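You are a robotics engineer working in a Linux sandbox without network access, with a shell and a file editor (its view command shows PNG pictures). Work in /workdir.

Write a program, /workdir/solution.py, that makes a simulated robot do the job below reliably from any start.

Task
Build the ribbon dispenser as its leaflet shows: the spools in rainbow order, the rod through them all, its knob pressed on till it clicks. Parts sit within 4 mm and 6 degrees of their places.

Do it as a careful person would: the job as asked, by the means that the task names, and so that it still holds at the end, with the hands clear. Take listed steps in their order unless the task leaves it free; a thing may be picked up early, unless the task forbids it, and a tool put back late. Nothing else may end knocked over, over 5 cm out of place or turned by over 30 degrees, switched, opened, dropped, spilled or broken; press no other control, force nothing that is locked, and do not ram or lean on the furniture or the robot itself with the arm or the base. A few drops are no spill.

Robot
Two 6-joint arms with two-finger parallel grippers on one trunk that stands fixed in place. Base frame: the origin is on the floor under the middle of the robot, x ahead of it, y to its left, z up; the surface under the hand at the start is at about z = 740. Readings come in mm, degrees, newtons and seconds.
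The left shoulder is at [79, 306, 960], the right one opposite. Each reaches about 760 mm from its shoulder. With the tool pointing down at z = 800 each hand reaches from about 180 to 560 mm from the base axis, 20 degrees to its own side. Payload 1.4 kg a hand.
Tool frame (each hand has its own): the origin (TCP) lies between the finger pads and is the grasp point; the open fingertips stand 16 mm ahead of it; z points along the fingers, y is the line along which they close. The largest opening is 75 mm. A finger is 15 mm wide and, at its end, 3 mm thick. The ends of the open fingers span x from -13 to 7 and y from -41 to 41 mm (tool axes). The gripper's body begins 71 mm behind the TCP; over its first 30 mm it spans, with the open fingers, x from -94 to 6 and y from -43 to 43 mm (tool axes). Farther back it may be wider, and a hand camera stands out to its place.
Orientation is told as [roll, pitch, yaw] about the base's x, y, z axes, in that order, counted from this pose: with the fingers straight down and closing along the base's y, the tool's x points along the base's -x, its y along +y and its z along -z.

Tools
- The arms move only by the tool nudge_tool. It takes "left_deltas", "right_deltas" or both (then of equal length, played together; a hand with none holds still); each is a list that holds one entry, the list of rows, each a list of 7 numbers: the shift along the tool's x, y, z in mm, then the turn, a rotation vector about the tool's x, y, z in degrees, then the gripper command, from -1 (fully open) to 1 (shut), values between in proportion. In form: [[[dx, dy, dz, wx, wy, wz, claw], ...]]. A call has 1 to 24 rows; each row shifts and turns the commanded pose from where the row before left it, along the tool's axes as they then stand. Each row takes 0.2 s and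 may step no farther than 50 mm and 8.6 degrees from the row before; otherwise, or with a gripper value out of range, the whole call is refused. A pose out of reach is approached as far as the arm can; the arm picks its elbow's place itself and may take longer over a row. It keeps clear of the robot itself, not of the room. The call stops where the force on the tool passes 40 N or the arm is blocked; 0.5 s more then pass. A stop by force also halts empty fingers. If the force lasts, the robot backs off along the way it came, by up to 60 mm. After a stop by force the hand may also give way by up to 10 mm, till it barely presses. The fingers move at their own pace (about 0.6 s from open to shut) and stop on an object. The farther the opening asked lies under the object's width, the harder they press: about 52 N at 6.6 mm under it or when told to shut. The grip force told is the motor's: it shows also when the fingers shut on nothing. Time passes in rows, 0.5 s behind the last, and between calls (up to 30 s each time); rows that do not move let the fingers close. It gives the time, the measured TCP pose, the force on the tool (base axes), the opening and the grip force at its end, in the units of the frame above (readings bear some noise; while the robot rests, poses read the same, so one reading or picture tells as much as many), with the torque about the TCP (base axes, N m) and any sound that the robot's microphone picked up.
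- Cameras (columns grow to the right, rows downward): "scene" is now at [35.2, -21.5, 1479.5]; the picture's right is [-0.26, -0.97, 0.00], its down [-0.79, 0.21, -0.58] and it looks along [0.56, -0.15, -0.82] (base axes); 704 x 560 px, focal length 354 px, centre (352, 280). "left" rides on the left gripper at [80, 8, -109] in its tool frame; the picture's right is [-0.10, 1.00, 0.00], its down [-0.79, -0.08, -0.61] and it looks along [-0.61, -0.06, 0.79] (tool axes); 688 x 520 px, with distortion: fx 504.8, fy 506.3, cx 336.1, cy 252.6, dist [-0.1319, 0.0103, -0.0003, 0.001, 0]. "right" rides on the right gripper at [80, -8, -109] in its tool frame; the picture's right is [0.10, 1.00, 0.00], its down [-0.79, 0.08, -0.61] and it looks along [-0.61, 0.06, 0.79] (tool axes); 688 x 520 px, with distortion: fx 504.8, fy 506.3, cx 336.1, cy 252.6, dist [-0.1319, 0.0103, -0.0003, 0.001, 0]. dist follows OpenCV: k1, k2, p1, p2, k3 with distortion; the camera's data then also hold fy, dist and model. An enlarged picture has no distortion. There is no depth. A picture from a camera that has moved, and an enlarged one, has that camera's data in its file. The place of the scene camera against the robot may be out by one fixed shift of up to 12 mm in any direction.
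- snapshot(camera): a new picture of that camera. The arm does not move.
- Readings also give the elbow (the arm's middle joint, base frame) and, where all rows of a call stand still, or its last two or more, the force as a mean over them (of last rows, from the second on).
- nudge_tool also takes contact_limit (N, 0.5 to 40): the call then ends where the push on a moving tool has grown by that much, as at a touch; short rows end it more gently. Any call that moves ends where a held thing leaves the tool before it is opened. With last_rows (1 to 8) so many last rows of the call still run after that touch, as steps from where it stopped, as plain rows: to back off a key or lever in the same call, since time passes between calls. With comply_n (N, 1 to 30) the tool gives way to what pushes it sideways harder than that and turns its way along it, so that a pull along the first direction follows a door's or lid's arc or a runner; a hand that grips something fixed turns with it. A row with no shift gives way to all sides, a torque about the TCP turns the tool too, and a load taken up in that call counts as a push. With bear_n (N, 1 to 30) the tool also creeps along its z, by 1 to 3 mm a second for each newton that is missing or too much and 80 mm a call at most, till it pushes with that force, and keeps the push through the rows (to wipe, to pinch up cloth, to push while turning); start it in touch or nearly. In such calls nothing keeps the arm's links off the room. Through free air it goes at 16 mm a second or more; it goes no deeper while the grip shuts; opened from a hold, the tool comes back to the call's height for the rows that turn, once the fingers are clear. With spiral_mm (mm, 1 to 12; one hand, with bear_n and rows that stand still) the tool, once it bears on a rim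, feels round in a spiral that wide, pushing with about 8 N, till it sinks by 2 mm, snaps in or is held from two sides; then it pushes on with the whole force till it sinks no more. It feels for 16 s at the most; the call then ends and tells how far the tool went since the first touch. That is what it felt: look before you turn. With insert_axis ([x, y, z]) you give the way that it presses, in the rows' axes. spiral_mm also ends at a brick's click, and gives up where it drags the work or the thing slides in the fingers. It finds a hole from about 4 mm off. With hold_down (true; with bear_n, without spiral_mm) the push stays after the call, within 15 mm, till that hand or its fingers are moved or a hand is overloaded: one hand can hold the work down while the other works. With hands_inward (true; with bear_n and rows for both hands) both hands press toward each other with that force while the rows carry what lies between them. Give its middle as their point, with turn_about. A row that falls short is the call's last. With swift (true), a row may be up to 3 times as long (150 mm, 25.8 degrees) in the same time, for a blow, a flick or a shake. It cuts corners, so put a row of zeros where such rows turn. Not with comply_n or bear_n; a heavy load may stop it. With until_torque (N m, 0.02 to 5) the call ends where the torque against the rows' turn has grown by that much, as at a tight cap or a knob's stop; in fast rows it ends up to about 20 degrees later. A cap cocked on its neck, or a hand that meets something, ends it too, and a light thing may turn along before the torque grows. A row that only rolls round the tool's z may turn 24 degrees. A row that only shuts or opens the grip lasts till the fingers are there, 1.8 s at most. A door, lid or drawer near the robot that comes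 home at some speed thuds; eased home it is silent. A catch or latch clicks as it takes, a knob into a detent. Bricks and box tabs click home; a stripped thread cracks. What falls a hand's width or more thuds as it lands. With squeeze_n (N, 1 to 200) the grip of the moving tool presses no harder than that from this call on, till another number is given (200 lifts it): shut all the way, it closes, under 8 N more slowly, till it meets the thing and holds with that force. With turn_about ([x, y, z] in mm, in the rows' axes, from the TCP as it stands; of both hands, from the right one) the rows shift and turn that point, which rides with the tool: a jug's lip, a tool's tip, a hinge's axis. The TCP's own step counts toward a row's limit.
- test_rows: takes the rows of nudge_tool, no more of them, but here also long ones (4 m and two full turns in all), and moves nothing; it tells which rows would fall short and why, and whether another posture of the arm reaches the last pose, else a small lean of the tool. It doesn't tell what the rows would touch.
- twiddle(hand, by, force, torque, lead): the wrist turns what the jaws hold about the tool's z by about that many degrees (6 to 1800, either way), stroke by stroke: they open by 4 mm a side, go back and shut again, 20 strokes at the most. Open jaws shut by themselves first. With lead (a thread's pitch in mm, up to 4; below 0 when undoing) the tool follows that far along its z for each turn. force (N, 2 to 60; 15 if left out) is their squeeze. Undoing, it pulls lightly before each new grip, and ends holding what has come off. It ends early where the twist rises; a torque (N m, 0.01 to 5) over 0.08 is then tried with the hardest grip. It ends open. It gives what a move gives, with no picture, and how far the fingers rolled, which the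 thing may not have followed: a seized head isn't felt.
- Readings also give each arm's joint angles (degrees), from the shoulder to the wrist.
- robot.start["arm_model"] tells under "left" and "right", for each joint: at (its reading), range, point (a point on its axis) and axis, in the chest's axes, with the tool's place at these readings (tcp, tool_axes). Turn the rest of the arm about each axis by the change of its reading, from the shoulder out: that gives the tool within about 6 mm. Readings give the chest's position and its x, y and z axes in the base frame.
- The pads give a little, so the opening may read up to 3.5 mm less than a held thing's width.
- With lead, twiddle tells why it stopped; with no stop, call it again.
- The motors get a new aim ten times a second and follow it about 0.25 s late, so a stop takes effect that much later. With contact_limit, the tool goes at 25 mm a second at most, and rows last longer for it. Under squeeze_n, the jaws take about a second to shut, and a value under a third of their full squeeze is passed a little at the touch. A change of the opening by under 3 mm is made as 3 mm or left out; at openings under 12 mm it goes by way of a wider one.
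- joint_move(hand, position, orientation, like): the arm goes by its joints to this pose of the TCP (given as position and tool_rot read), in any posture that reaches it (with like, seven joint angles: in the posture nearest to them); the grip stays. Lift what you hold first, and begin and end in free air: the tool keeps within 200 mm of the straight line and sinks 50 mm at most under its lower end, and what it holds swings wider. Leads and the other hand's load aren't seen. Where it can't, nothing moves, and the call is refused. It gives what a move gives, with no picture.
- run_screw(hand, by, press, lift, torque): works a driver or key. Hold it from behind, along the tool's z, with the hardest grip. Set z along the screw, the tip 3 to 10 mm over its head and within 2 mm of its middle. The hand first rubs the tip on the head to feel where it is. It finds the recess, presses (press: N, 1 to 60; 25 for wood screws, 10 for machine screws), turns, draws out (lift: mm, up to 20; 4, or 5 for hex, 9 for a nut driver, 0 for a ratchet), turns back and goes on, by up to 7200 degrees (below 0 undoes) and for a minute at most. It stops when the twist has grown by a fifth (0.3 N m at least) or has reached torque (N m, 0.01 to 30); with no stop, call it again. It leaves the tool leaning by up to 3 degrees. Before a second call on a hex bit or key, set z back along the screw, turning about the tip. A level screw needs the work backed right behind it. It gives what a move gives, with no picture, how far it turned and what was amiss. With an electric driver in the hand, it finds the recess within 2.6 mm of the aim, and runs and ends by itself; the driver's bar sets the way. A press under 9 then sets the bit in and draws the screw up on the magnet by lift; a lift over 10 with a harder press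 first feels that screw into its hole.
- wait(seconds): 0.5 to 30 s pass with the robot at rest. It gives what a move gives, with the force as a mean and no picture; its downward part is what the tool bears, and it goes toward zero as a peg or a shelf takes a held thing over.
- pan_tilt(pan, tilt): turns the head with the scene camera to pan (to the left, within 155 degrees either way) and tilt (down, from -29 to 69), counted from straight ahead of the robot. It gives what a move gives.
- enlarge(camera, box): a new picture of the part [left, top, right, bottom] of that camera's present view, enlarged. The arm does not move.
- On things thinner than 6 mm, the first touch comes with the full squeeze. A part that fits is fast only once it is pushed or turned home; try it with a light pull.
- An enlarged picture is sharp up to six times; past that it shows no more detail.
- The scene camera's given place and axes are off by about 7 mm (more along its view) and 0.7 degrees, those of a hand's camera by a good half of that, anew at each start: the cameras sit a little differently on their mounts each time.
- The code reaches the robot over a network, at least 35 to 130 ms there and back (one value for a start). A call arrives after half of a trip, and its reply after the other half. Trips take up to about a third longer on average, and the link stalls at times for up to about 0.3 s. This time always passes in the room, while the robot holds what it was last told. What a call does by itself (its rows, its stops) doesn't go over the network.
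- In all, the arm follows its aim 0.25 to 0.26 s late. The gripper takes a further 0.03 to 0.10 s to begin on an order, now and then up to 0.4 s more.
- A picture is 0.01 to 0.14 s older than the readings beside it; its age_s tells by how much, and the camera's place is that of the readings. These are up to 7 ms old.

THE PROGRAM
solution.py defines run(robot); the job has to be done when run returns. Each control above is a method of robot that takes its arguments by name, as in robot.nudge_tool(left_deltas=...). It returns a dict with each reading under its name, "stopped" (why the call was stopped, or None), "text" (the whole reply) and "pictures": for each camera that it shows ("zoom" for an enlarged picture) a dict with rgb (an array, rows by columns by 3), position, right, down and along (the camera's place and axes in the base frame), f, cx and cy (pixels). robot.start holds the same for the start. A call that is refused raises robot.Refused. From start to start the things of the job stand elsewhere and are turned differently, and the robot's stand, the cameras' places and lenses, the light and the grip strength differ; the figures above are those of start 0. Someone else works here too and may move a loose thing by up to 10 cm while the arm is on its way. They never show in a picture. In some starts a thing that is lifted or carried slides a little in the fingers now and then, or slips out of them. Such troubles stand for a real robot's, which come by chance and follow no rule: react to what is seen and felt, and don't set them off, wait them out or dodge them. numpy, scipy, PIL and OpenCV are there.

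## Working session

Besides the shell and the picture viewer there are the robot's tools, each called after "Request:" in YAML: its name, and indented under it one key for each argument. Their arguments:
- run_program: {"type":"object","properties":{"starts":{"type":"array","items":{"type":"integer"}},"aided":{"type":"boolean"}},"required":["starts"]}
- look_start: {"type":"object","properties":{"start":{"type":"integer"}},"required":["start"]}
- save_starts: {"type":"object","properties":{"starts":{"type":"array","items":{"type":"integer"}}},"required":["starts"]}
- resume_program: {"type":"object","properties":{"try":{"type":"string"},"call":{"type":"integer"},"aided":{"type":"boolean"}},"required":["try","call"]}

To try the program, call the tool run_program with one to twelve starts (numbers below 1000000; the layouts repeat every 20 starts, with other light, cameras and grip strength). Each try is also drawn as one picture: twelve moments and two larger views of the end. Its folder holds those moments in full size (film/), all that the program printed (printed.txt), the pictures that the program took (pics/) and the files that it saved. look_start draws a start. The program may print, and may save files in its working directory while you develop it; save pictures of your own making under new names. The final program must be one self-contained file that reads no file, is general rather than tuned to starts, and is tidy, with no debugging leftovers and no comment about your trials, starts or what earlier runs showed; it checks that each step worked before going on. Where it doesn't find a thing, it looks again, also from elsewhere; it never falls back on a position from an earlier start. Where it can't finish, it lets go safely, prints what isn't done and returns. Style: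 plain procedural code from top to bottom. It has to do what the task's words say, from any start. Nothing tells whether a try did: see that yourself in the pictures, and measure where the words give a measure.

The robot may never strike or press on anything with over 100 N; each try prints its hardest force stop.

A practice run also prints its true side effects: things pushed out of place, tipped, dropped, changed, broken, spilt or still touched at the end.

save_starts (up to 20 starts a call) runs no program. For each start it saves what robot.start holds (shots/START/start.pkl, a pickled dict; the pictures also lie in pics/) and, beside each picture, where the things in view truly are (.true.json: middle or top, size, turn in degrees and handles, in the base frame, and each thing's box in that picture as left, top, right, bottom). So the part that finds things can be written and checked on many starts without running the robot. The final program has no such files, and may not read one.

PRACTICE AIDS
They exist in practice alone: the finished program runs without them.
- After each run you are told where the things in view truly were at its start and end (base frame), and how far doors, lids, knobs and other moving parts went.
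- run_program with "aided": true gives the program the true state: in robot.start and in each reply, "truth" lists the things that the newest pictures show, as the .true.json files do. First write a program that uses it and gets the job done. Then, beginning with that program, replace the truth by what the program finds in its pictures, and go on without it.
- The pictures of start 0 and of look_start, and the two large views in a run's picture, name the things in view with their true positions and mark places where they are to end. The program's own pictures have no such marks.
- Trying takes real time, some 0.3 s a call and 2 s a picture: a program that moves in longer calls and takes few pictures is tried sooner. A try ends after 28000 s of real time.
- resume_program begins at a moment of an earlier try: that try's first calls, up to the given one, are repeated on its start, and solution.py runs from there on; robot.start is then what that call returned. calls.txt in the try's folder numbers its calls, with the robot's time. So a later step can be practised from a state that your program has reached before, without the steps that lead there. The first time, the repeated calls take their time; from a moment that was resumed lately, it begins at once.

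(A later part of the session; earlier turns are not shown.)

```bash
cd /workdir; cat src/f_look.py src/g_find.py
```

```text
# ---------------------------------------------------------------- looking

# Tints as log(red / green) and log(green / blue), less those of the mat.
TINTS = {"board": (0.27, 0.18), "wood": (0.26, 0.28), "white": (0.13, 0.07), "teal": (-0.31, 0.0), "red": (0.78, 0.0),
         "orange": (0.5, 0.52), "yellow": (0.21, 0.68), "green": (-0.28, 0.42), "blue": (-0.25, -0.35), "purple": (0.34, -0.53)}
MAT = {"kind": "mat", "shape": SHAPES["mat"], "pose": shift(-35)}


def tint_image(view):
    tone = cv2.GaussianBlur(view["tone"], (0, 0), 1.0)
    return tone[..., :2] - tone[..., 1:]


def pixels_of(view, points):
    return project(view, apply(inv(view["pose"]), points))


def on_level(view, pixels, height):
    """The points at this height that lie behind the pixels."""
    rays = np.c_[(np.asarray(pixels) - view["centre"]) / view["f"], np.ones(len(pixels))] @ view["pose"][:3, :3].T
    return view["pose"][:3, 3] + rays * (height - view["pose"][2, 3]) / rays[:, 2:]


def colour_mask(view, colour):
    """Where the picture has this colour, in light or in shade. The white parts have wooden rims."""
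    if "tint" not in view:
        tint = tint_image(view)
        pixels = pixels_of(view, np.mgrid[-190:120:7.0, -385:385:7.0, 0:1].reshape(3, -1).T)
        seen = pixel_values(tint, pixels[pixel_values(view["valid"], pixels) > 0])
        seen = seen[np.abs(seen - (-0.04, 0.07)).max(1) < 0.09]
        view["tint"] = tint - (np.median(seen, axis=0) if len(seen) > 20 else (-0.04, 0.07))
    if colour not in view:
        wanted = np.array(TINTS[colour], np.float32)
        share = np.clip(view["tint"] @ wanted / (wanted @ wanted), 0.7, 1.3)
        view[colour] = view["valid"] * (np.linalg.norm(view["tint"] - share[..., None] * wanted, axis=2) < 0.035 + 0.12 * norm(wanted))
    return view[colour] | colour_mask(view, "wood") | colour_mask(view, "board") if colour == "white" else view[colour]


def largest_patch(mask):
    count, labels, stats, _ = cv2.connectedComponentsWithStats(mask)
    return np.argwhere(labels == 1 + stats[1:, cv2.CC_STAT_AREA].argmax())[:, ::-1] if count > 1 else np.zeros((0, 2))


def find_kit(view, board):
    """The kit's frame in the robot's, from a scene picture: the wooden board on the green mat."""
    tint = tint_image(view)
    grey = view["tone"].mean(2)
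    tint = tint - np.median(tint[grey > np.median(grey)], axis=0)
    mat = largest_patch(cv2.morphologyEx(((tint[..., 0] < -0.045) & (tint[..., 1] > -0.04)).astype(np.uint8), cv2.MORPH_OPEN, np.ones((3, 3))))
    if len(mat) < 500:
        return None
    inside = cv2.fillConvexPoly(np.zeros_like(view["valid"]), cv2.convexHull(mat.astype(np.int32)), 1)
    view["tint"] = tint - np.median(tint[mat[:, 1], mat[:, 0]], axis=0)
    wood = largest_patch(cv2.morphologyEx(colour_mask(view, "board") * inside, cv2.MORPH_CLOSE, np.ones((5, 5))))
    if len(wood) < 100:
        return None
    _, (length, width), yaw = cv2.minAreaRect(on_level(view, mat, 745)[:, :2].astype(np.float32))
    yaw = (yaw + 90 * (length > width) + 90) % 180 - 90
    view["pose"] = inv(shift(*on_level(view, wood, 760).mean(0)[:2], 745) @ turn(Z, yaw)) @ view["told"]
    if search(view, view, [board, MAT], [], [10, 10, 12, 1.5, 1.5, 2], 24, 40, 4)["match"] < 0.35:
        return None
    kit = view["told"] @ inv(view["pose"])
    return shift(*kit[:3, 3]) @ turn(Z, untwist(kit)[5])


def resting(job):
    """The known parts that are in neither hand."""
    return [part for part in job["parts"] if not any(part is job[hand]["held"] for hand in HANDS)]


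def standing(job):
    return [job["board"], MAT, *resting(job)]


def scene_view(job):
    """The mat and its surroundings, pieced together from two enlarged scene pictures."""
    whole = job["scene"]
    corners = pixels_of(whole, box_corners((-300, 190), (-490, 490), (0, 60)))
    (left, top), (right, bottom) = (np.clip(c, 0, whole["valid"].shape[::-1]).astype(int).tolist() for c in (corners.min(0), corners.max(0)))
    f = 1100.0
    centre = (whole["centre"] + 0.5 - (left, top)) * f / whole["f"]
    size = (np.array([right - left, bottom - top]) * f / whole["f"]).astype(int).tolist()
    rgb = np.zeros((size[1], size[0], 3), np.uint8)
    for box in ([left, top, (left + right) // 2 + 3, bottom], [(left + right) // 2 - 3, top, right, bottom]):
        part = job["robot"].enlarge(camera="scene", box=box)["pictures"]["zoom"]
        scale = f / part["f"]
        corner = centre - 0.5 - scale * (np.array([part["cx"], part["cy"]]) - 0.5)
        cv2.warpAffine(part["rgb"], np.c_[scale * np.eye(2), corner], size, rgb, cv2.INTER_LINEAR, cv2.BORDER_TRANSPARENT)
    view = make_view(dict(part, rgb=rgb, f=f, cx=centre[0], cy=centre[1]))
    view["pose"] = whole["pose"]
    return view


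def calibrate_mount(job, hand):
    """Where the hand's camera truly sits, from how it sees the open fingers."""
    view = make_view(job["robot"].snapshot(camera=hand)["pictures"][hand])
    view["pose"] = job[hand]["told mount"]
    fingers = {"shape": finger_outline(width_of(job, hand)), "pose": np.eye(4)}
    if search(view, view, [fingers], [], [3, 3, 5, 0.3, 0.3, 0.3], 40, 20, 3)["match"] < 0.7:
        return False
    job[hand]["mount"] = view["pose"]
    return True


def hand_things(job, hand):
    """A gripper and what it holds, in the kit's frame."""
    arm, tool = job[hand], tool_now(job, hand)
    things = [{"shape": gripper_shape(round(width_of(job, hand))), "pose": tool}]
    if arm["held"] is not None:
        arm["held"]["pose"] = tool @ arm["grasp"]
        things.append(arm["held"])
    return things


def hand_picture(job, hand, spot):
    """A new picture of a hand's camera; enlarged round a spot, if one is given."""
    if spot is None:
        return job["robot"].snapshot(camera=hand)["pictures"][hand]
    whole = job["robot"].start["pictures"][hand]
    local = apply(inv(tool_now(job, hand) @ job[hand]["mount"]), spot)
    size = np.array(whole["rgb"].shape[1::-1])
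    half = size * min(0.5, 170 * whole["f"] / max(local[2], 100) / size[0])
    middle = np.clip(whole["f"] * local[:2] / max(local[2], 100) + (whole["cx"], whole["cy"]), half, size - half)
    return job["robot"].enlarge(camera=hand, box=np.r_[middle - half, middle + half].astype(int).tolist())["pictures"]["zoom"]


def hand_view(job, hand, spot=None):
    """A picture of a hand's camera, placed by what it shows of the kit. This also corrects the arm's error model."""
    arm = job[hand]
    view = make_view(hand_picture(job, hand, spot))
    arm["told"] = view["told"] @ inv(arm["told mount"])
    tool, slopes = tool_now(job, hand), error_slopes(job, hand, told_now(job, hand))
    view["pose"] = prior = tool @ arm["mount"]
    view["riders"] = [dict(thing, pose=inv(prior) @ thing["pose"]) for thing in hand_things(job, hand)]
    doubt = doubt_at(slopes @ arm["doubt"] @ slopes.T, shift(*tool[:3, 3]), prior)
    things, others = standing(job), hand_things(job, OTHER[hand])
    spread = np.sqrt(np.trace(doubt[3:, 3:]))
    result = fit([view], view, things, others, 2 * doubt, prior, (16, 10, 5, 3))
    if spread > 1.5 or result["match"] < 0.6:
        view["pose"] = prior
        result = search(view, view, things, others, doubt + np.diag([4, 4, 4, 0.3, 0.3, 0.3]), (30 + 15 * spread) * view["f"] / 500, 40, 5)
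    view["match"] = result["match"] if result["count"] > 40 else 0.0
    if view["match"] > 0.5:
        result = fit([view], view, things[:2], things[2:] + others, [1, 1, 1, 0.3, 0.3, 0.3], None, (3, 3))
        noise = np.linalg.inv(result["information"] / 4 + stiffness_of([1, 1, 1, 0.3, 0.3, 0.3])) + np.diag([0.01] * 3 + [0.001] * 3)
        learn_error(job, hand, view["pose"] @ inv(arm["mount"]), doubt_at(noise, view["pose"], shift(*tool[:3, 3])))
    view["pose"], view["riders"] = tool_now(job, hand) @ arm["mount"], []
    return view


# ---------------------------------------------------------------- finding the parts

RAINBOW = ("red", "orange", "yellow", "green", "blue", "purple")
PARTS = [*(("spool", colour, 1) for colour in RAINBOW), ("plate", "wood", 2), ("divider", "white", 5),
         ("rod", "wood", 1), ("rail", "teal", 2), ("knob", "teal", 1)]
MIDDLES = {"board": 10 * Z, "plate": 42 * Z, "divider": 37 * Z, "rail": 10 * Z, "spool": 0 * Z, "rod": 0 * Z, "knob": 0 * Z}

# The ways that a part can rest on the mat: the height of its middle, and how it is turned.
RESTS = {"board": [(10, X, 0)], "plate": [(42, X, 0), (3, X, 90)], "divider": [(37, X, 0), (2, X, 90)], "spool": [(28, X, 0), (11, X, 90)],
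         "rod": [(16, X, 0), (8.7, X, -2)], "knob": [(12, X, 0), (11.5, X, 90), (11.5, X, -90)],
         "rail": [(10, Y, 0), (3, Y, 90), (10, Y, 180)]}


def new_part(kind, colour, pose):
    return {"kind": kind, "colour": colour, "shape": SHAPES[kind], "pose": pose, "place": None}


def middle_of(part):
    return apply(part["pose"], MIDDLES[part["kind"]])


def resting_doubt(part, mm, degrees, level=0.1):
    """The doubt about a part that may have been slid and turned on the mat, and by a little off its level."""
    return doubt_at([mm, mm, level, level, level, degrees], shift(*middle_of(part)[:2], 0), part["pose"])


def inner_points(part, eye):
    points = apply(inv(part["pose"]), thing_edges(part, eye)[0])
    points = points[::len(points) // 40 + 1]
    return apply(part["pose"], points - np.clip(points - MIDDLES[part["kind"]], -2, 2))


def coverage(view, part, mask, others):
    """How much of what should be seen of a part has its colour."""
    points = inner_points(part, view["pose"][:3, 3])
    pixels = pixels_of(view, points)
    seen = (pixel_values(view["valid"], pixels) > 0) & ~hidden(view["pose"][:3, 3], points, others)
    return float(pixel_values(mask, pixels[seen]).sum() / max(seen.sum(), 8))


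def guess_poses(view, kind, rest, mask):
    """A few different poses, resting in this way, that lay a part best on its colour and on edges."""
    height, axis, angle = rest
    spots = np.mgrid[-330:220:3.0, -520:520:3.0, 0:1].reshape(3, -1).T
    spots = spots[pixel_values(cv2.dilate(mask, np.ones((9, 9), np.uint8)), pixels_of(view, spots + height * Z)) > 0]
    eye, maps, guesses, poses = view["pose"][:3, 3], edge_maps(view), [], []
    for yaw in np.arange(0, 360 if kind in ("rod", "knob") else 180, 3 if kind in ("rod", "rail", "board") else 8) if len(spots) else ():
        part = new_part(kind, None, shift(0, 0, height) @ turn(Z, yaw) @ turn(axis, angle) @ shift(*-MIDDLES[kind]))
        inner, here = inner_points(part, eye - spots.mean(0)), spots
        for stride, most in ((5, 1500), (1, 400)):
            covered = pixel_values(mask, pixels_of(view, here[:, None] + inner[::stride])).mean(1)
            keep = np.argsort(-covered)[:min(most, np.count_nonzero(covered > 0.35))]
            here, covered = here[keep], covered[keep]
        if len(here):
            points, tangents, _ = (a[::len(a) // 80 + 1] for a in thing_edges(part, eye - here.mean(0)))
            pixels, normals = edge_pixels(view, (here[:, None] + points).reshape(-1, 3), np.tile(tangents, (len(here), 1)))
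            u, v = (np.clip(np.rint(pixels[:, k] / 2), 0, maps.shape[2 - k] - 1).astype(int) for k in (0, 1))
            edges = maps[np.rint(np.arctan2(normals[:, 1], normals[:, 0]) * 8 / np.pi).astype(int) % 8, v, u]
            scores = edges.reshape(len(here), -1).mean(1) * np.minimum(covered, 0.8)
            guesses += [(scores[k], shift(*here[k]) @ part["pose"]) for k in np.argsort(-scores)[:40]]
    apart = [2.5, 40, 2.5, 5, 5, 5] if kind in ("rod", "rail") else [7, 7, 7, 15, 15, 15]
    for _, pose in sorted(guesses, key=lambda guess: -guess[0]):
        if len(poses) < 6 and all(norm(untwist(inv(pose) @ other) / apart) > 1 for other in poses):
            poses.append(pose)
    return poses


def quality(view, part, result, mask, others):
    """How well a fitted part agrees with the picture's edges and colours, from 0 to 1."""
    return result["match"] * min(coverage(view, part, mask, others) / 0.7, 1) * min(result["count"] / 25, 1)


def unclaimed(view, colour, others):
    """Where the picture has a colour that none of these things accounts for."""
    claimed, woods = np.zeros_like(view["valid"]), ("wood", "board", "white")
    for thing in others:
        if thing.get("colour", colour) == colour or colour in woods and thing["colour"] in woods:
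            for *_, corners in thing["shape"]["solids"]:
                local = apply(inv(view["pose"]) @ thing["pose"], corners)
                if local[:, 2].min() > 20:
                    cv2.fillConvexPoly(claimed, cv2.convexHull(project(view, local).astype(np.int32)), 1)
    free = colour_mask(view, colour) * (cv2.dilate(claimed, np.ones((7, 7), np.uint8)) == 0)
    if colour == "white":
        behind = on_level(view, np.argwhere(free)[:, ::-1], 0)
        free[free > 0] = (np.abs(behind[:, :2] - (-35, 0)) < (160, 390)).all(1)
    return free


def find_part(view, kind, colour, others):
    """The best match of a part that is none of the others, or None."""
    free, mask = unclaimed(view, colour, others), colour_mask(view, colour)
    taken = [thing for thing in others if thing.get("kind") in MIDDLES]

    def best_of(guesses):
        found = []
        for pose, penalty in guesses:
            part = new_part(kind, colour, pose)
            result = fit([view], part, [part], others, resting_doubt(part, 5, 8), None, (10, 6, 4, 3))
            part["quality"], covered = quality(view, part, result, mask, others) - penalty, coverage(view, part, free, others)
            if covered > 0.25 and all(norm(middle_of(part) - middle_of(thing)) > 15 and gap_between(part, thing) > -2.5 for thing in taken):
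                found.append((part["quality"] + covered / 10, part))
        return max(found, key=lambda pair: pair[0], default=(0, None))[1]

    part = best_of((pose, 0.08 * (rest is not RESTS[kind][0])) for rest in RESTS[kind] for pose in guess_poses(view, kind, rest, free))
    if part and kind in ("rod", "rail"):
        part = best_of((part["pose"] @ shift(0, y, 0), 0) for y in range(-30, 31, 6))
    return part if part and part["quality"] > 0.55 else None


def missing_parts(job):
    have = [(part["kind"], part["colour"]) for part in job["parts"]]
    return [(kind, colour) for kind, colour, count in PARTS for _ in range(count - have.count((kind, colour)))]


def forget(job, part):
    job["parts"] = [other for other in job["parts"] if other is not part]


def surroundings(job, part=None):
    """Everything that can hide a part."""
    return [thing for thing in standing(job) + hand_things(job, "left") + hand_things(job, "right") if thing is not part]


def find_missing(job, view):
    for kind, colour in missing_parts(job):
        part = find_part(view, kind, colour, surroundings(job))
        job["parts"] += [part] if part else []


def review(job, views):
    """Refine the poses of the loose parts that the last view shows well, and forget those that it shows to be gone."""
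    view, trunk = views[-1], dict(TRUNK, pose=inv(job["kit"]) @ shift(10, 0, 15))
    for part in resting(job):
        if part["place"] is None:
            others, seen = surroundings(job, part) + [trunk], dict(part)
            fit(views, seen, [seen], others, resting_doubt(part, 5, 4, 2 if len(views) > 1 and part["kind"] == "rod" else 0.1), None, (20, 12, 6, 3))
            result = fit([view], seen, [seen], others, resting_doubt(part, 0.3, 0.3), None, (3,))
            grade = quality(view, seen, result, colour_mask(view, part["colour"]), others)
            if result["count"] > 50 and grade > 0.6:
                part["pose"] = seen["pose"]
            elif result["count"] > 50 and grade < 0.35:
                forget(job, part)


def board_view(job):
    """An enlarged scene picture of the board."""
    whole = job["scene"]
    corners = pixels_of(whole, apply(job["board"]["pose"], box_corners((-80, 80), (-140, 140), (0, 95))))
    box = np.clip([corners.min(0), corners.max(0)], 0, whole["valid"].shape[::-1]).astype(int).ravel().tolist()
    return dict(make_view(job["robot"].enlarge(camera="scene", box=box)["pictures"]["zoom"]), pose=whole["pose"])


def check_board(job):
    """See with the scene camera whether the board has been shifted; what sits in it has gone along."""
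    board, seen = job["board"], dict(job["board"])
    others = surroundings(job, board)
    result = fit([board_view(job)], seen, [seen], others, [4, 4, 0.01, 0.01, 0.01, 2], None, (20, 10, 5, 3))
    if result["count"] < 60:
        return
    if result["match"] < 0.55:
        seen = find_part(scene_view(job), "board", "board", [thing for thing in others if thing.get("place") is None])
    if seen:
        step = untwist(inv(board["pose"]) @ seen["pose"])
        step = np.r_[step[:2], 0, 0, 0, (step[5] + 90) % 180 - 90]
        if norm(step * [1, 1, 0, 0, 0, 2]) > 0.5:
            carry = board["pose"] @ twist(step) @ inv(board["pose"])
            for thing in [board, *(part for part in resting(job) if np.all(np.abs(apply(inv(board["pose"]), middle_of(part))[:2]) < (52, 125)))]:
                thing["pose"] = carry @ thing["pose"]
```

```bash
cd /workdir; cat src/h_plan.py src/i_hands.py
```

```text
# ---------------------------------------------------------------- choosing grasps

GRIP_WIDTH = {"plate": 6, "divider": 4, "spool": 55, "rod": 24, "knob": 24, "rail": 6}
ENTRY = {"rod": -210.0, "knob": 22.0}
FINGER_CORNER = np.array([6.6, 0, 15.5])
CLEAR_HEIGHT = 108.0
LEAFLET_X = 160.0


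def clearance(tool, width, things):
    """The least gap between a gripper and the things, the table and the leaflet."""
    gripper = {"shape": gripper_shape(round(width)), "pose": tool}
    points = apply(tool, gripper["shape"]["points"])
    near = [thing for thing in things if thing["shape"]["solids"] and norm(thing["pose"][:2, 3] - tool[:2, 3]) < 260]
    return min(points[:, 2].min(), LEAFLET_X - points[:, 0].max(), *(gap_between(gripper, thing) for thing in near))


def room_at(job, hand, tool, width=75):
    """The room (degrees or mm) that a true pose of the tool leaves to the limits of the arm and to the trunk."""
    told = job["kit"] @ tool
    room = joint_turns(job[hand], told)[1]
    if -12 < room < 35 or room > 0 and told[0, 3] < 340:
        told = told_for(job, hand, tool)
        room = min(joint_turns(job[hand], told)[1], gap_to(apply(told, gripper_shape(width)["points"]), TRUNK))
    return room


def grasps_for(kind):
    """Poses of the tool in a part's own frame, each with how little it is liked."""
    grasps = []
    for pitch in range(0, 61, 5) if kind in ("plate", "divider") else ():
        lean = turn(Y, -pitch)
        if kind == "plate":
            grasps += [(shift(x, 0, 76) @ lean @ DOWN, abs(pitch - 10) / 15 - x / 30) for x in (0, -20)]
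        else:
            grasps.append((shift(0, 0, 46) @ lean @ shift(0, 0, 21) @ DOWN, abs(pitch - 10) / 15))
    for tilt in range(0, 51, 5) if kind == "spool" else ():
        grasps += [(turn(X, tilt) @ shift(0, y, back) @ turn(Z, 90) @ DOWN, abs(y) / 4 + (back - 8) / 6)
                   for y in (-2, 0, 2) for back in (8, 11)]
    for tilt, yaw, cost in ((40, 90, 0), (45, 90, 0.3), (20, -90, 0.5), (10, -90, 0.8), (0, -90, 1.5)) if kind == "rod" else ():
        grasps.append((shift(0, -104, 0) @ turn(X, tilt) @ shift(0, 0, 5) @ turn(Z, yaw) @ DOWN, cost))
    for tilt in range(30, 56, 5) if kind == "knob" else ():
        grasps.append((shift(0, 2, -5.5) @ turn(X, -tilt) @ turn(Z, -90) @ DOWN @ shift(*-FINGER_CORNER), abs(tilt - 45) / 15))
    for tilt in (-10, 0, 10, 20, 30, 40, 45, 50) if kind == "rail" else ():
        grasps += [(shift(0, y, 25) @ turn(X, tilt) @ turn(Z, 90) @ DOWN, abs(tilt) / 15 - y / 20) for y in (0, -25, -50, -70)]
    return grasps


def likenesses(kind, pose):
    """Poses in which a part looks the same as in this one, each with how little it is liked."""
    if kind in ("plate", "divider", "rail"):
        return [(pose, 0.0), (pose @ turn(Z, 180), 0.0)]
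    upright = pose @ turn(Y, np.degrees(np.arctan2(pose[2, 0], pose[2, 2])))
    rolled = [(upright @ turn(Y, roll), abs(roll) / 15) for roll in (0, -5, 5, -10, 10, -20, 20, -30, 30, -40, 40)]
    return [(pose @ turn(Z, flip), cost) for pose, cost in rolled for flip in ((0, 180) if kind == "spool" else (0,))]


def carry_lift(kind, pose):
    """How far a part in this pose has to be lifted to pass over everything."""
    corners = np.vstack([solid[3] for solid in SHAPES[kind]["solids"]])
    return CLEAR_HEIGHT - apply(pose, corners)[:, 2].min()


def ways_to_take(kind, pose):
    """The likenesses of a part's pose; a rail that stands close to something can also be tipped by the closing fingers."""
    leans = (0, -8, 8, -14, 14) if kind == "rail" else (0,)
    return [(like @ shift(0, 0, 14) @ turn(Y, lean) @ shift(0, 0, -14), cost + abs(lean) / 8)
            for lean in leans for like, cost in likenesses(kind, pose)]


def ways_in(kind, goal):
    """Moves of a part away from its goal that seating it takes; it comes in by the first."""
    moves = [shift(0, ENTRY.get(kind, 0), 0), np.eye(4)]
    if kind == "rail":
        moves.append(shift(0, 0, 35) @ goal @ turn(Y, -6 * np.sign(goal[0, 3])) @ inv(goal))
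    return moves


def best_tool(job, hand, kind, likes, moves, grasp, width, things, limit):
    """The cost, if under a limit, of reaching a part with this grasp, and the pose of the tool that is best for it."""
    best, lift = (limit, None), carry_lift(kind, likes[0][0])
    for like, cost in likes:
        tool = like @ grasp
        if cost < best[0] and tool[2, 2] < -0.4:
            room = room_at(job, hand, lifted(moves[0] @ tool, lift), width) + 4
            for move in moves:
                room = min(room, room_at(job, hand, move @ tool, width)) if room > 5 else room
            cost += max(0, 14 - room) / 3
            if room > 5 and cost < best[0]:
                gap = clearance(tool, width, things)
                cost += max(0, 3 - gap) + 3 * max(0, -gap) + 2 * sum(norm(offset(tool, failed)) < 7 for failed in job[hand]["failed"])
                best = (cost, tool) if gap > -2 and cost < best[0] else best
    return best


def plan_carry(job, hand, part, start, goal):
    """The best way for this hand to take a part from one pose to another, as the tool's poses at both; or None."""
    kind, best = part["kind"], None
    things = [thing for thing in standing(job) if thing is not part]
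    ends = ("leave", likenesses(kind, goal), ways_in(kind, goal), 5), ("take", ways_to_take(kind, start), [np.eye(4)], 14)
    for grasp, cost in sorted(grasps_for(kind), key=lambda pair: pair[1]):
        plan = {"hand": hand, "cost": cost, "start": start, "goal": goal}
        for name, likes, moves, spare in ends:
            limit = (best["cost"] if best else 30) - plan["cost"]
            cost, plan[name] = best_tool(job, hand, kind, likes, moves, grasp, GRIP_WIDTH[kind] + spare, things, limit)
            plan["cost"] += cost
            if plan[name] is None:
                break
        else:
            best = plan
    return best


def arm_points(job, hand, tool):
    """Points along an arm, from its elbow to its fingers and its camera."""
    tool = job["kit"] @ tool
    corners = [*joint_axes(job[hand], tool)[0][2:5], *apply(tool, [(-50, 0, -80), (0, 0, 0), (80, 0, -110)])]
    return np.vstack([np.linspace(a, b, 5) for a, b in zip(corners, corners[1:])])


def arms_apart(job, hand, tool, busy):
    """Whether an arm with its tool in this pose keeps clear of the other arm in all of the busy poses."""
    points = arm_points(job, hand, tool)
    return all(np.linalg.norm(points[:, None] - arm_points(job, OTHER[hand], pose), axis=2).min() > 150 for pose in busy)


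def parked(job, hand):
    return inv(job["kit"]) @ tool_pose((230, SIDE[hand] * 530, 1000), SIDE[hand] * 35)


def watch_pose(job, hand, busy):
    """A pose of the idle hand, well off to its side, from which its camera sees the board; None if there is none."""
    options = []
    for round_by in range(10, 51, 10):
        for roll in range(-80, 81, 10):
            sight = turn(Z, -SIDE[hand] * (90 - round_by)) @ turn(Y, 35)
            pose = shift(0, 0, 60) @ sight @ shift(-510) @ turn(X, roll) @ turn(Y, -68) @ DOWN @ shift(*-job[hand]["mount"][:3, 3])
            points, room = joint_axes(job[hand], job["kit"] @ pose)[0], room_at(job, hand, pose)
            if room > 2:
                options.append((min(room, 12) + min(norm((points[5] - points[0])[:2]), 260) / 10 - abs(roll) / 30 - abs(round_by - 35) / 10, pose))
    return next((pose for _, pose in sorted(options, key=lambda pair: -pair[0]) if arms_apart(job, hand, pose, busy)), None)


# ---------------------------------------------------------------- taking, lining up and letting go

GRIP_DOUBT = [1.5, 0.5, 1.5, 0.5, 1.5, 0.5]


def foot_of(job, hand):
    return apply(inv(job["kit"]), job[hand]["plane"][:3, 3])


def passable(job, hand, tool, points, radius=0.0):
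    """A pose of the tool, moved out to a radius round the arm's foot, raised till its points pass over everything,
    and leaned as little as it takes to be in reach."""
    out = (tool[:3, 3] - foot_of(job, hand)) * (1, 1, 0)
    for lean in (*sorted(range(-30, 31, 2), key=abs), 0):
        leaned = moved(tool, np.r_[out * max(0, radius - norm(out)), np.cross(out, Z) * lean] / norm(out))
        leaned = lifted(leaned, max(0, CLEAR_HEIGHT - apply(leaned, points)[:, 2].min()))
        if room_at(job, hand, leaned) > 1:
            break
    return leaned


def fly(job, hand, pose):
    """Take the tool up, across and down to a pose, so that it and what it holds pass over everything."""
    now = tool_now(job, hand)
    points = np.vstack([apply(inv(now) @ thing["pose"], thing["shape"]["points"]) for thing in hand_things(job, hand)])
    up, over = passable(job, hand, now, points), passable(job, hand, pose, points)
    radius = min(norm((end[:3, 3] - foot_of(job, hand))[:2]) for end in (up, over))
    across = [passable(job, hand, tool, points, radius) for tool in path_through(up, [over], FAST)]
    job[hand]["watching"] = False
    return travel(job, {hand: path_through(now, [up], FAST) + across + path_through(over, [pose], FAST)}, (45.0, 7.5))


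def go_over(job, hand, pose):
    """Fly to a pose; if the arm does not get there, once more by way of the middle of its reach."""
    middle = inv(job["kit"]) @ tool_pose((380, SIDE[hand] * 300, 960), tool_numbers(pose)[3] / 2)
    return fly(job, hand, pose) or not has_lost(job, hand) and fly(job, hand, middle) and fly(job, hand, pose)


def stand_by(job, hand, busy=()):
    """Keep an empty hand clear of the other arm's busy poses; it watches the board if it can."""
    arm = job[hand]
    if arm["held"] is None and not (arm["watching"] and arms_apart(job, hand, tool_now(job, hand), busy)):
        pose, arm["claw"] = watch_pose(job, hand, busy), -1.0
        arm["watching"] = go_over(job, hand, parked(job, hand) if pose is None else pose) and pose is not None


def between_pads(arm, grasp):
    """The nearest pose in the hand that the flat pads allow: a part can only slide and turn between them."""
    return twist(untwist(grasp @ inv(arm["planned"])) * [1, 0, 1, 0, 1, 0]) @ arm["planned"]


def measure(job, views, part, prior, doubt):
    """Fit a part to views, from near a pose and, if need be, from farther round. Tell whether it was seen."""
    others, near, far = surroundings(job, part), dict(part, pose=prior), dict(part, pose=prior)
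    result = fit(views, near, [near], others, doubt, None, (14, 8, 5, 3))
    if result["match"] < 0.72:
        search(views[-1], far, [far], others, 9 * doubt, 50, 40, 4)
        second = fit(views, far, [far], others, 9 * doubt, prior)
        if second["match"] > result["match"] + max(0.05, 12 / max(second["count"], 1)):
            near, result = far, second
    part["quality"] = result["match"] * min(result["count"] / 15, 1)
    part["pose"] = near["pose"] if part["quality"] > 0.45 else prior
    return part["quality"] > 0.45


def views_of(job, hand, part, watched):
    """What the hand's camera shows, and perhaps what the other's shows of a part over the board."""
    views = [hand_view(job, hand)]
    if watched and job[OTHER[hand]]["watching"]:
        views.append(hand_view(job, OTHER[hand], (middle_of(part) + (0, 0, BOARD_TOP)) / 2))
    return views[:1] + [view for view in views[1:] if min(view["match"], views[0]["match"]) > 0.45]


def look_at(job, hand, part, watched=False):
    """Measure a part, held or resting. Tell whether it was seen."""
    views, arm, tool = views_of(job, hand, part, watched), job[hand], tool_now(job, hand)
    if arm["held"] is not part:
        return measure(job, views, part, part["pose"], resting_doubt(part, 1.5, 1.5, 1.5 if part["kind"] == "rod" else 0.5))
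    prior = tool @ between_pads(arm, arm["grasp"])
    seen = measure(job, views, part, prior, doubt_at(GRIP_DOUBT, tool, prior))
    arm["grasp"] = inv(tool) @ part["pose"]
    return seen


def grips(job, hand, part):
    """Whether the fingers stand as far apart as they do on this part."""
    width = GRIP_WIDTH[part["kind"]]
    return max(1.0, width - 6) < width_of(job, hand) < width + 3


def has_lost(job, hand):
    return job[hand]["held"] is not None and not grips(job, hand, job[hand]["held"])


def take(job, part, plan):
    """Look at a part, close the fingers on it and tell whether they hold it."""
    hand, arm, reach = plan["hand"], job[plan["hand"]], inv(plan["start"]) @ plan["take"]
    stand_by(job, OTHER[hand], [lifted(plan[end], height) for end in ("take", "leave") for height in (0, 100)])
    arm["claw"] = 1 - min(GRIP_WIDTH[part["kind"]] + 14, 75) / 37.5
    if not go_over(job, hand, lifted(part["pose"] @ reach, 50)) or not look_at(job, hand, part):
        return False
    slack = np.array([1.8, 1, 1.8, 1, 1, 1]) if part["kind"] in ("plate", "divider") else 1.0
    for height, tolerance in ((25, 1.3 * slack), (0, 2.0 * slack)):
        for _ in range(3):
            target = lifted(part["pose"] @ reach, height)
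            arrived = run_in(job, hand, aim_for(job, hand, target), 12 * Z) if height else travel(job, {hand: [target]}, SLOW)
            if not arrived or not look_at(job, hand, part):
                return False
            error = np.abs(untwist(inv(lifted(part["pose"] @ reach, height)) @ tool_now(job, hand)))
            if np.all(error < tolerance):
                break
        if np.any(error > 4.5 * slack):
            return False
    set_opening(job, hand, 0)
    if not grips(job, hand, part):
        return False
    arm["held"], arm["planned"] = part, inv(plan["leave"]) @ plan["goal"]
    arm["grasp"] = between_pads(arm, inv(tool_now(job, hand)) @ part["pose"] @ reach @ arm["planned"])
    part["pose"] = arm["taken from"] = tool_now(job, hand) @ arm["grasp"]
    return True


def aim_with(job, hand, pose):
    """The aim that takes the held part to a pose."""
    return aim_for(job, hand, pose @ inv(job[hand]["grasp"]))


def line_up(job, hand, target, away, tolerance):
    """Bring the held part to a pose in free air, by sight."""
    part = job[hand]["held"]
    for _ in range(5):
        arrived = run_in(job, hand, aim_with(job, hand, target), away)
        if has_lost(job, hand):
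            return False
        look_at(job, hand, part, True)
        error = np.abs(offset(part["pose"], target) / tolerance).max()
        if arrived and error < 1:
            break
    return error < 4


def let_go(job, hand):
    """Ease the push, open the fingers a little and draw them off."""
    arm, part = job[hand], job[hand]["held"]
    tool = tool_now(job, hand)
    part["pose"] = tool @ arm["grasp"]
    glide(job, hand, [aim_for(job, hand, tool)])
    set_opening(job, hand, 1.13 * GRIP_WIDTH[part["kind"]] + 8)
    arm["held"] = None
    glide(job, hand, [aim_for(job, hand, lifted(tool, 18))])
    travel(job, {hand: [lifted(tool, 45)]}, BRISK)
```

```bash
cd /workdir; cat src/j_task.py src/k_run.py
```

```text
# ---------------------------------------------------------------- the steps of the leaflet

KNOB_ON_ROD = shift(0, 111, 0)


def held_error(job, hand, goal):
    """The shift and turn of the held part away from a goal, along the goal's axes."""
    return untwist(inv(goal) @ tool_now(job, hand) @ job[hand]["grasp"])


def feel_along(job, hand, poses, pace=CREEP):
    """Lead the held part through poses, whatever it touches, and see where it has got to. Tell whether it is still held."""
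    glide(job, hand, [aim_with(job, hand, pose) for pose in poses], pace)
    if has_lost(job, hand):
        return False
    look_at(job, hand, job[hand]["held"], True)
    return True


def seat_sheet(job, hand, goal):
    """Put a plate or a divider into its slot: the near corner first, then up to the slot's end, then straight down."""
    depth = BOARD_TOP - SLOT_FLOOR

    def at(x, y, z, tilt, yaw=0.0):
        return goal @ shift(x - 28, y, z + depth) @ turn(Z, yaw) @ turn(Y, -tilt) @ shift(28, 0, 0)

    for sweep in (2.5, 4, 5.5, 3):
        if not line_up(job, hand, at(1.5, 0, 3, 5), 12 * Z, [1.2, 1.2, 2.5, 0.8, 1.5, 0.6]):
            return False
        way = [at(1.5, 0, -5, 5), at(1.5, sweep, -6, 5), at(1.5, -sweep, -6, 5), at(1.5, 0, -6, 5), at(-3.5, 0, -7, 5), at(-2.5, 0, -11, 3)]
        for stir in (1.3, 1.8, 2.3, 0):
            if not feel_along(job, hand, [*way, at(0, 0, -14, 0), at(0, 0, -17, 0)]):
                return False
            near, far = apply(twist(held_error(job, hand, goal)), [-28 * X, 28 * X])
            if max(near[2], far[2]) < 2.5:
                return True
            if near[2] > depth - 0.7:
                break
            back, aside = -2 - 2.5 * stir, -np.clip(2 * far[1], -3, 3)
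            way = [at(0, 0, -5, 5), at(back, aside, -7, 5, -stir), at(back, aside, -8, 3, stir), at(back, aside, -9, 2, -stir),
                   at(back / 2, 0, -12, 1)]
    return False


def seat_spool(job, hand, goal):
    """Lower a spool between its two walls. Where it lands on one, it is rocked and swept, which parts walls that lean."""
    plate_side = np.trunc((inv(job["board"]["pose"]) @ goal)[1, 3] / 60)

    def at(y, z, tilt=0.0):
        return goal @ shift(0, y, z) @ turn(X, tilt)

    def gets_down(way, pace, height):
        return feel_along(job, hand, way, pace) and held_error(job, hand, goal)[2] < height

    for _ in range(3):
        if not line_up(job, hand, at(-2 * plate_side, 77 if plate_side else 67), 12 * Z, [1.5, 1.2, 3, 1.0, 5, 1.0]):
            return False
        ways = [[at(-2 * plate_side, 66), at(0, 63), at(0, 50)]]
        ways += [[at(0, 62), at(y, 58, -6), at(y, 56, -6), at(0, 58), at(-y, 58, 6), at(-y, 56, 6), at(0, 50)] for y in (4, 6, 8)]
        if any(gets_down(way, (2.5, 1.2), 57) for way in ways) and gets_down([at(0, 10)], SLOW, 16):
            return gets_down([at(0, -3)], CREEP, 16)
        glide(job, hand, [aim_with(job, hand, at(0, 85))])
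    return False


def seat_rod(job, hand, goal):
    """Thread the rod from the right through plates, dividers and spools, till its head meets the plate."""
    def at(y, aside=0.0, up=0.0):
        return goal @ shift(0, -PLATE_Y, 0) @ turn([up, 0, -aside], 0.31) @ shift(0, PLATE_Y + y, 0)

    if not line_up(job, hand, at(ENTRY["rod"]), -12 * goal[:3, 1], [1.2, 3, 1.2, 0.4, 5, 0.4]):
        return False
    for y in (-188, -110, -32, -12):
        for attempt in range(4):
            start = held_error(job, hand, goal)[1]
            way = [at(y, 0, -0.5)]
            if y == -12 or attempt:
                shares = np.linspace(0, 1, 23)
                way = [at(start + (y - start) * t, 3 * np.sin(19 * t), 1.5 * np.cos(19 * t) - 1.5) for t in shares] + way
            if not feel_along(job, hand, way, SLOW if y != -188 else (2.5, 1.0)):
                return False
            if held_error(job, hand, goal)[1] > y - 5:
                break
        else:
            return False
    return feel_along(job, hand, [at(1, 0, -4), at(0, 0, -4)])


def slip_knob_on(job, hand, goal):
    """Slip the knob over the rod's tip; where it catches, stir it round under a light push."""
    for stir in (0, 3, 4.5, 0, 6):
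        if not line_up(job, hand, goal @ shift(0, ENTRY["knob"], 0), 12 * goal[:3, 1], [0.8, 3, 0.8, 1, 5, 1]):
            return False
        circles = [goal @ shift(stir * np.sin(19 * t), 10 - 6 * t, stir * np.cos(19 * t)) for t in np.linspace(0, 1, 40 if stir else 0)]
        if not feel_along(job, hand, [goal @ shift(0, 11, 0), *circles, goal], (2.0, 1.0)):
            return False
        if (held_error(job, hand, goal) - held_error(job, OTHER[hand], goal @ inv(KNOB_ON_ROD)))[1] < 8:
            return True
    return False


def press_together(job, inward):
    """Press both hands toward each other in small steps, each kept where it is, till there is a click."""
    rest, clicked = {hand: job[hand]["told"] for hand in HANDS}, False
    for _ in range(24):
        astray = {hand: offset(rest[hand], job[hand]["told"]) for hand in HANDS}
        drift = (astray["left"] + astray["right"]) / 2
        astray = {hand: astray[hand] + inward[hand] * (inward[hand] @ (drift / 2 - astray[hand])) for hand in HANDS}
        force = max(-inward[hand][:3] @ job["reading"][hand + "_ft_force"] for hand in HANDS)
        if clicked or force > 32 or max(np.abs(astray[hand]).max() for hand in HANDS) > 6:
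            break
        aims = {hand: moved(job[hand]["aim"], 6 * inward[hand] - 0.8 * astray[hand]) for hand in HANDS}
        drive(job, {hand: path_through(job[hand]["aim"], [aims[hand]], (2.0, 1.0)) for hand in HANDS})
        clicked = any(word in str(job["reading"].get("heard")) for word in ("snap", "click"))
    drive(job, {hand: path_through(job[hand]["aim"], [moved(rest[hand], job[hand]["lag"])], SLOW) for hand in HANDS})
    return clicked


def holds_together(job, inward):
    """Pull the hands lightly apart, and tell whether they stay together."""
    rest, aims = {hand: job[hand]["told"] for hand in HANDS}, {hand: job[hand]["aim"] for hand in HANDS}
    drive(job, {hand: path_through(aims[hand], [moved(aims[hand], -8 * inward[hand])], (2.0, 1.0)) for hand in HANDS})
    parted = -sum(inward[hand] @ offset(rest[hand], job[hand]["told"]) for hand in HANDS)
    drive(job, {hand: path_through(job[hand]["aim"], [aims[hand]], (2.0, 1.0)) for hand in HANDS})
    return parted < 3


def seat_knob(job, hand, goal):
    """Put the knob on the rod, which the other hand holds, and press till it clicks."""
    inward = {each: np.r_[-SIDE[each] * (job["kit"] @ goal)[:3, 1], 0, 0, 0] for each in HANDS}
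    for _ in range(3):
        if not slip_knob_on(job, hand, goal):
            return False
        if press_together(job, inward) or holds_together(job, inward):
            return True
    return False


def seat_rail(job, hand, goal):
    """Lay a rail into the plates' notches. Swept crosswise and lengthwise, each end drops by half its height each time."""
    inward = -np.sign((inv(job["board"]["pose"]) @ goal)[0, 3])

    def at(x, y, heights, lean=0.0):
        right, left = np.broadcast_to(heights, 2)
        return goal @ shift(inward * x, y, (right + left) / 2) @ turn(X, np.degrees((left - right) / (2 * PLATE_Y))) @ turn(Y, inward * lean)

    def lie():
        ends = apply(twist(held_error(job, hand, goal)), [-PLATE_Y * Y, PLATE_Y * Y])
        return inward * ends[:, 0].mean(), ends[:, 1].mean(), ends[:, 2]

    for _ in range(3):
        if not line_up(job, hand, at(-2.5, 0, 23, 6), 12 * Z, [1.5, 2, 2, 0.7, 1.5, 0.4]):
            return False
        way, side = [at(-2.5, 0, 16, 6), at(7, 0, 14, 6), at(0, 0, 12, 3), at(0, 0, 6)], 1
        for _ in range(10):
            if not feel_along(job, hand, way):
                return False
            x, y, heights = lie()
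            if heights.max() < 5:
                break
            light = heights - 3.5
            if abs(x) > 2:
                way = [at(x, y, light + 2), at(-8 * np.sign(x), y, light, -4 * np.sign(x)), at(0, y, light - 3), at(0, 0, light - 8)]
            else:
                side = -np.sign(y) if abs(y) > 3 else -side
                way = [at(0, y, light + 2), at(0, 14 * side, light + (-2 * side, 2 * side)), at(0, 8 * side, light - 3), at(0, 0, light - 8)]
        else:
            continue
        push = 0.0
        for _ in range(4):
            push -= 1.2 * y
            if not feel_along(job, hand, [at(0, push, -3), at(0, push / 2, -5)]):
                return False
            x, y, heights = lie()
            if abs(y) < 1.5 and heights.max() < 2.5:
                break
        return True
    return False


SEATERS = {"plate": seat_sheet, "divider": seat_sheet, "spool": seat_spool, "rod": seat_rod, "knob": seat_knob, "rail": seat_rail}


# ---------------------------------------------------------------- the job as a whole

ENDS = [shift(0, y, SLOT_FLOOR) for y in (-PLATE_Y, PLATE_Y)]
SLOTS = [shift(0, y, SLOT_FLOOR) for y in DIVIDER_YS]
ROD = shift(0, -3, AXIS_HEIGHT)
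WORKING_HANDS = {"rod": ("right",), "knob": ("left",)}

# The leaflet's steps: the part, its place on the board, and free places where it can change hands.
STEPS = [*(("plate", "wood", place, ENDS[k + 1:]) for k, place in enumerate(ENDS)),
         *(("divider", "white", place, SLOTS[k + 1:]) for k, place in enumerate(SLOTS)),
         *(("spool", colour, shift(0, 75 - 30 * k, AXIS_HEIGHT), []) for k, colour in enumerate(RAINBOW)),
         ("rod", "wood", ROD, []), ("knob", "teal", ROD @ KNOB_ON_ROD, []),
         *(("rail", "teal", shift(x, 0, PLATE_TOP - 20), []) for x in (RAIL_X, -RAIL_X))]


def loose_parts(job, kind, colour):
    return [part for part in resting(job) if (part["kind"], part["colour"]) == (kind, colour) and part["place"] is None]


def in_place(part, goal):
    """Whether a part is close enough to a goal, however it is flipped or rolled."""
    kind, cosines = part["kind"], np.diag(inv(goal) @ part["pose"])
    along = cosines[1] if kind in ("rod", "knob") else abs(cosines[1])
    upright = cosines[2] if kind in ("plate", "divider", "rail") else 1.0
    return norm(middle_of(part) - apply(goal, MIDDLES[kind])) < 3.6 and min(along, upright) > np.cos(np.radians(5.5))


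def park(job):
    """Take the empty hands out of the scene camera's sight of the mat."""
    for hand in HANDS:
        if job[hand]["held"] is None:
            job[hand]["claw"] = -1.0
            go_over(job, hand, parked(job, hand))


def survey(job):
    """A new scene view of the mat, placed by what it shows."""
    view = scene_view(job)
    search(view, view, [job["board"], MAT], resting(job), [4, 4, 4, 0.4, 0.4, 0.4], 16, 20, 3)
    job["scene"]["pose"] = view["pose"]
    return view


def look_round(job, kind, colour):
    """Look for parts that are missed: with the scene camera, then with the hands' cameras from all round."""
    park(job)
    check_board(job)
    view = survey(job)
    review(job, [view])
    find_missing(job, view)
    for x, y in ((x, y) for y in (420, 220) for x in (-150, 10)):
        for hand in HANDS[::-1]:
            pose = tool_pose((x, SIDE[hand] * y, 240), -SIDE[hand] * 70)
            if not loose_parts(job, kind, colour) and room_at(job, hand, pose) > 3:
                stand_by(job, OTHER[hand], [pose])
                go_over(job, hand, pose)
                find_missing(job, hand_view(job, hand))


def seat(job, hand, place):
    """Carry the held part over its place on the board and seat it. If that fails, it is drawn back out."""
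    part = job[hand]["held"]
    check_board(job)
    goal = job["board"]["pose"] @ place
    tool, entry = goal @ inv(job[hand]["grasp"]), ways_in(part["kind"], goal)[0]
    over = lifted(entry @ tool, carry_lift(part["kind"], goal))
    if not go_over(job, hand, over) or has_lost(job, hand):
        return False
    stand_by(job, OTHER[hand], [over, tool])
    look_at(job, hand, part, True)
    if SEATERS[part["kind"]](job, hand, goal):
        return True
    if not has_lost(job, hand):
        glide(job, hand, [aim_with(job, hand, entry @ goal if part["kind"] in ENTRY else lifted(part["pose"], 25))])
    return False


def see_seated(job, views, part, goal):
    """Whether the views leave a part at its goal."""
    left = dict(part)
    if measure(job, views, part, goal, doubt_at([1.5] * 6, shift(*middle_of(part)), goal)):
        return in_place(part, goal)
    measure(job, views, part, left["pose"], doubt_at([1.5] * 6, shift(*middle_of(part)), goal))
    return in_place(part, goal)


def put(job, part, plan, place):
    """Take a part and seat it in a place on the board; tell whether it sits there. The rod is kept in the hand."""
    hand = plan["hand"]
    if not take(job, part, plan):
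        return False
    glide(job, hand, [aim_with(job, hand, lifted(part["pose"], 16))])
    if not any(not has_lost(job, hand) and seat(job, hand, place) for _ in range(2)):
        return False
    if part["kind"] == "rod":
        return True
    for each in (hand, OTHER[hand]):
        if job[each]["held"] is not None:
            let_go(job, each)
    return see_seated(job, views_of(job, hand, part, True), part, job["board"]["pose"] @ place)


def put_back(job, hand):
    """Stand the held part where it was taken from."""
    kind, home = job[hand]["held"]["kind"], job[hand]["taken from"]
    go_over(job, hand, lifted(home, 50) @ inv(job[hand]["grasp"]))
    if kind in ("plate", "divider") and home[2, 3] > SLOT_FLOOR / 2:
        seat_sheet(job, hand, home)
    else:
        across = 3 * home[:3, 0 if kind == "rail" else 1]
        line_up(job, hand, lifted(home, 16), 12 * Z, [1.2, 1.2, 3, 1, 2, 1])
        feel_along(job, hand, [shift(*side * across + height * Z) @ home for side, height in ((0, 2), (1, 1), (-1, 1), (0, 0), (0, -3))])


def empty_hands(job):
    """Put back what is held and not in its place, let go, and forget what has been lost."""
    for hand in HANDS:
        part = job[hand]["held"]
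        if part is not None and part["place"] is None and not has_lost(job, hand):
            put_back(job, hand)
        if has_lost(job, hand):
            job[hand]["held"] = None
            forget(job, part)
        if job[hand]["held"] is not None:
            let_go(job, hand)
        elif job[hand]["claw"] > -1:
            set_opening(job, hand, width_of(job, hand) + 10)
            travel(job, {hand: [lifted(tool_now(job, hand), 50)]}, BRISK)


def hold_rod(job):
    """See to it that the right hand holds the threaded rod."""
    if job["right"]["held"] is not None:
        return True
    rod = next(part for part in job["parts"] if part["kind"] == "rod")
    plan = plan_carry(job, "right", rod, rod["pose"], job["board"]["pose"] @ ROD)
    return plan is not None and take(job, rod, plan)


def best_route(job, part, place, relays):
    """Plans that bring a part to a place, with the stop of each; None if there is no way."""
    board, hands = job["board"]["pose"], WORKING_HANDS.get(part["kind"], HANDS)
    routes = [[(plan_carry(job, hand, part, part["pose"], board @ place), place)] for hand in hands]
    if all(plan is None or plan["cost"] > 2.5 for (plan, _), in routes):
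        routes += [[(plan_carry(job, hand, part, part["pose"], board @ relay), relay),
                    (plan_carry(job, OTHER[hand], part, board @ relay, board @ place), place)] for hand in hands for relay in relays]
    return min((route for route in routes if all(plan for plan, _ in route)),
               key=lambda route: max(plan["cost"] for plan, _ in route) + len(route), default=None)


def follow(job, part, route):
    """Bring a part along a route; tell whether it sits at its end."""
    for plan, stop in route:
        plan = plan_carry(job, plan["hand"], part, part["pose"], job["board"]["pose"] @ stop)
        if plan is None or part["kind"] == "knob" and not hold_rod(job):
            return False
        if not put(job, part, plan, stop):
            job[plan["hand"]]["failed"] += [plan["take"], plan["leave"]]
            return False
    return True


def fill(job, kind, colour, place, relays):
    """Do one step of the leaflet, with a part that is on the board already or else the nearest; tell whether it is done."""
    for attempt in range(7):
        if attempt or not loose_parts(job, kind, colour):
            empty_hands(job)
            look_round(job, kind, colour)
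        parts = sorted(loose_parts(job, kind, colour), key=lambda part: middle_of(part) @ (1, 0.1, -30))
        for part in parts:
            route = [] if in_place(part, job["board"]["pose"] @ place) and kind != "knob" else best_route(job, part, place, relays)
            if route is not None:
                if follow(job, part, route):
                    part["place"] = place
                    return True
                parts = [part] * (part["quality"] < 0.45)
                break
        for part in parts:
            forget(job, part)
    return False


def find_bearings(job):
    """Find the kit with the scene camera, turning the head if need be; tell whether it was found."""
    for pan, tilt in ((0, 62), (-15, 55), (15, 55), (-35, 62), (35, 62), (0, 40)):
        job["robot"].pan_tilt(pan=pan, tilt=tilt)
        job["scene"] = make_view(job["robot"].snapshot(camera="scene")["pictures"]["scene"])
        kit = find_kit(job["scene"], job["board"])
        if kit is not None:
            job["kit"] = kit
            return True
    return False


def begin(job):
    """Find the kit and its parts, and learn how the cameras sit and how the arms err. Tell whether that worked."""
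    calibrated = {hand: calibrate_mount(job, hand) for hand in HANDS}
    travel(job, {hand: [parked(job, hand)] for hand in HANDS})
    if not find_bearings(job):
        return False
    scene = survey(job)
    find_missing(job, scene)
    for hand in HANDS:
        for x, y, yaw, lean in ((-60, 100, -20, 15), (-60, 220, 25, 0)):
            calibrated[hand] = calibrated[hand] or calibrate_mount(job, hand)
            go_over(job, hand, tool_pose((x, SIDE[hand] * y, 230), SIDE[hand] * yaw, (0, -lean)))
            view = hand_view(job, hand)
            review(job, [scene, view])
            find_missing(job, view)
        stand_by(job, hand)
        hand_view(job, hand)
    return all(calibrated.values())


def new_job(robot):
    job = {"robot": robot, "kit": np.eye(4), "board": new_part("board", "board", np.eye(4)), "parts": [],
           **{hand: new_arm(robot.start, hand) for hand in HANDS}}
    take_reading(job, robot.start)
    return job


def misplaced(job):
    """The placed parts that a last look, from above and from both sides, does not find in their places."""
    park(job)
    check_board(job)
    views = [board_view(job)]
    for hand in HANDS:
        stand_by(job, hand, [parked(job, OTHER[hand])])
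        views += [view for view in [hand_view(job, hand, apply(job["board"]["pose"], 50 * Z))] if view["match"] > 0.5]
        go_over(job, hand, parked(job, hand))
    return [part for part in job["parts"] if part["place"] is not None and not see_seated(job, views, part, job["board"]["pose"] @ part["place"])]
```

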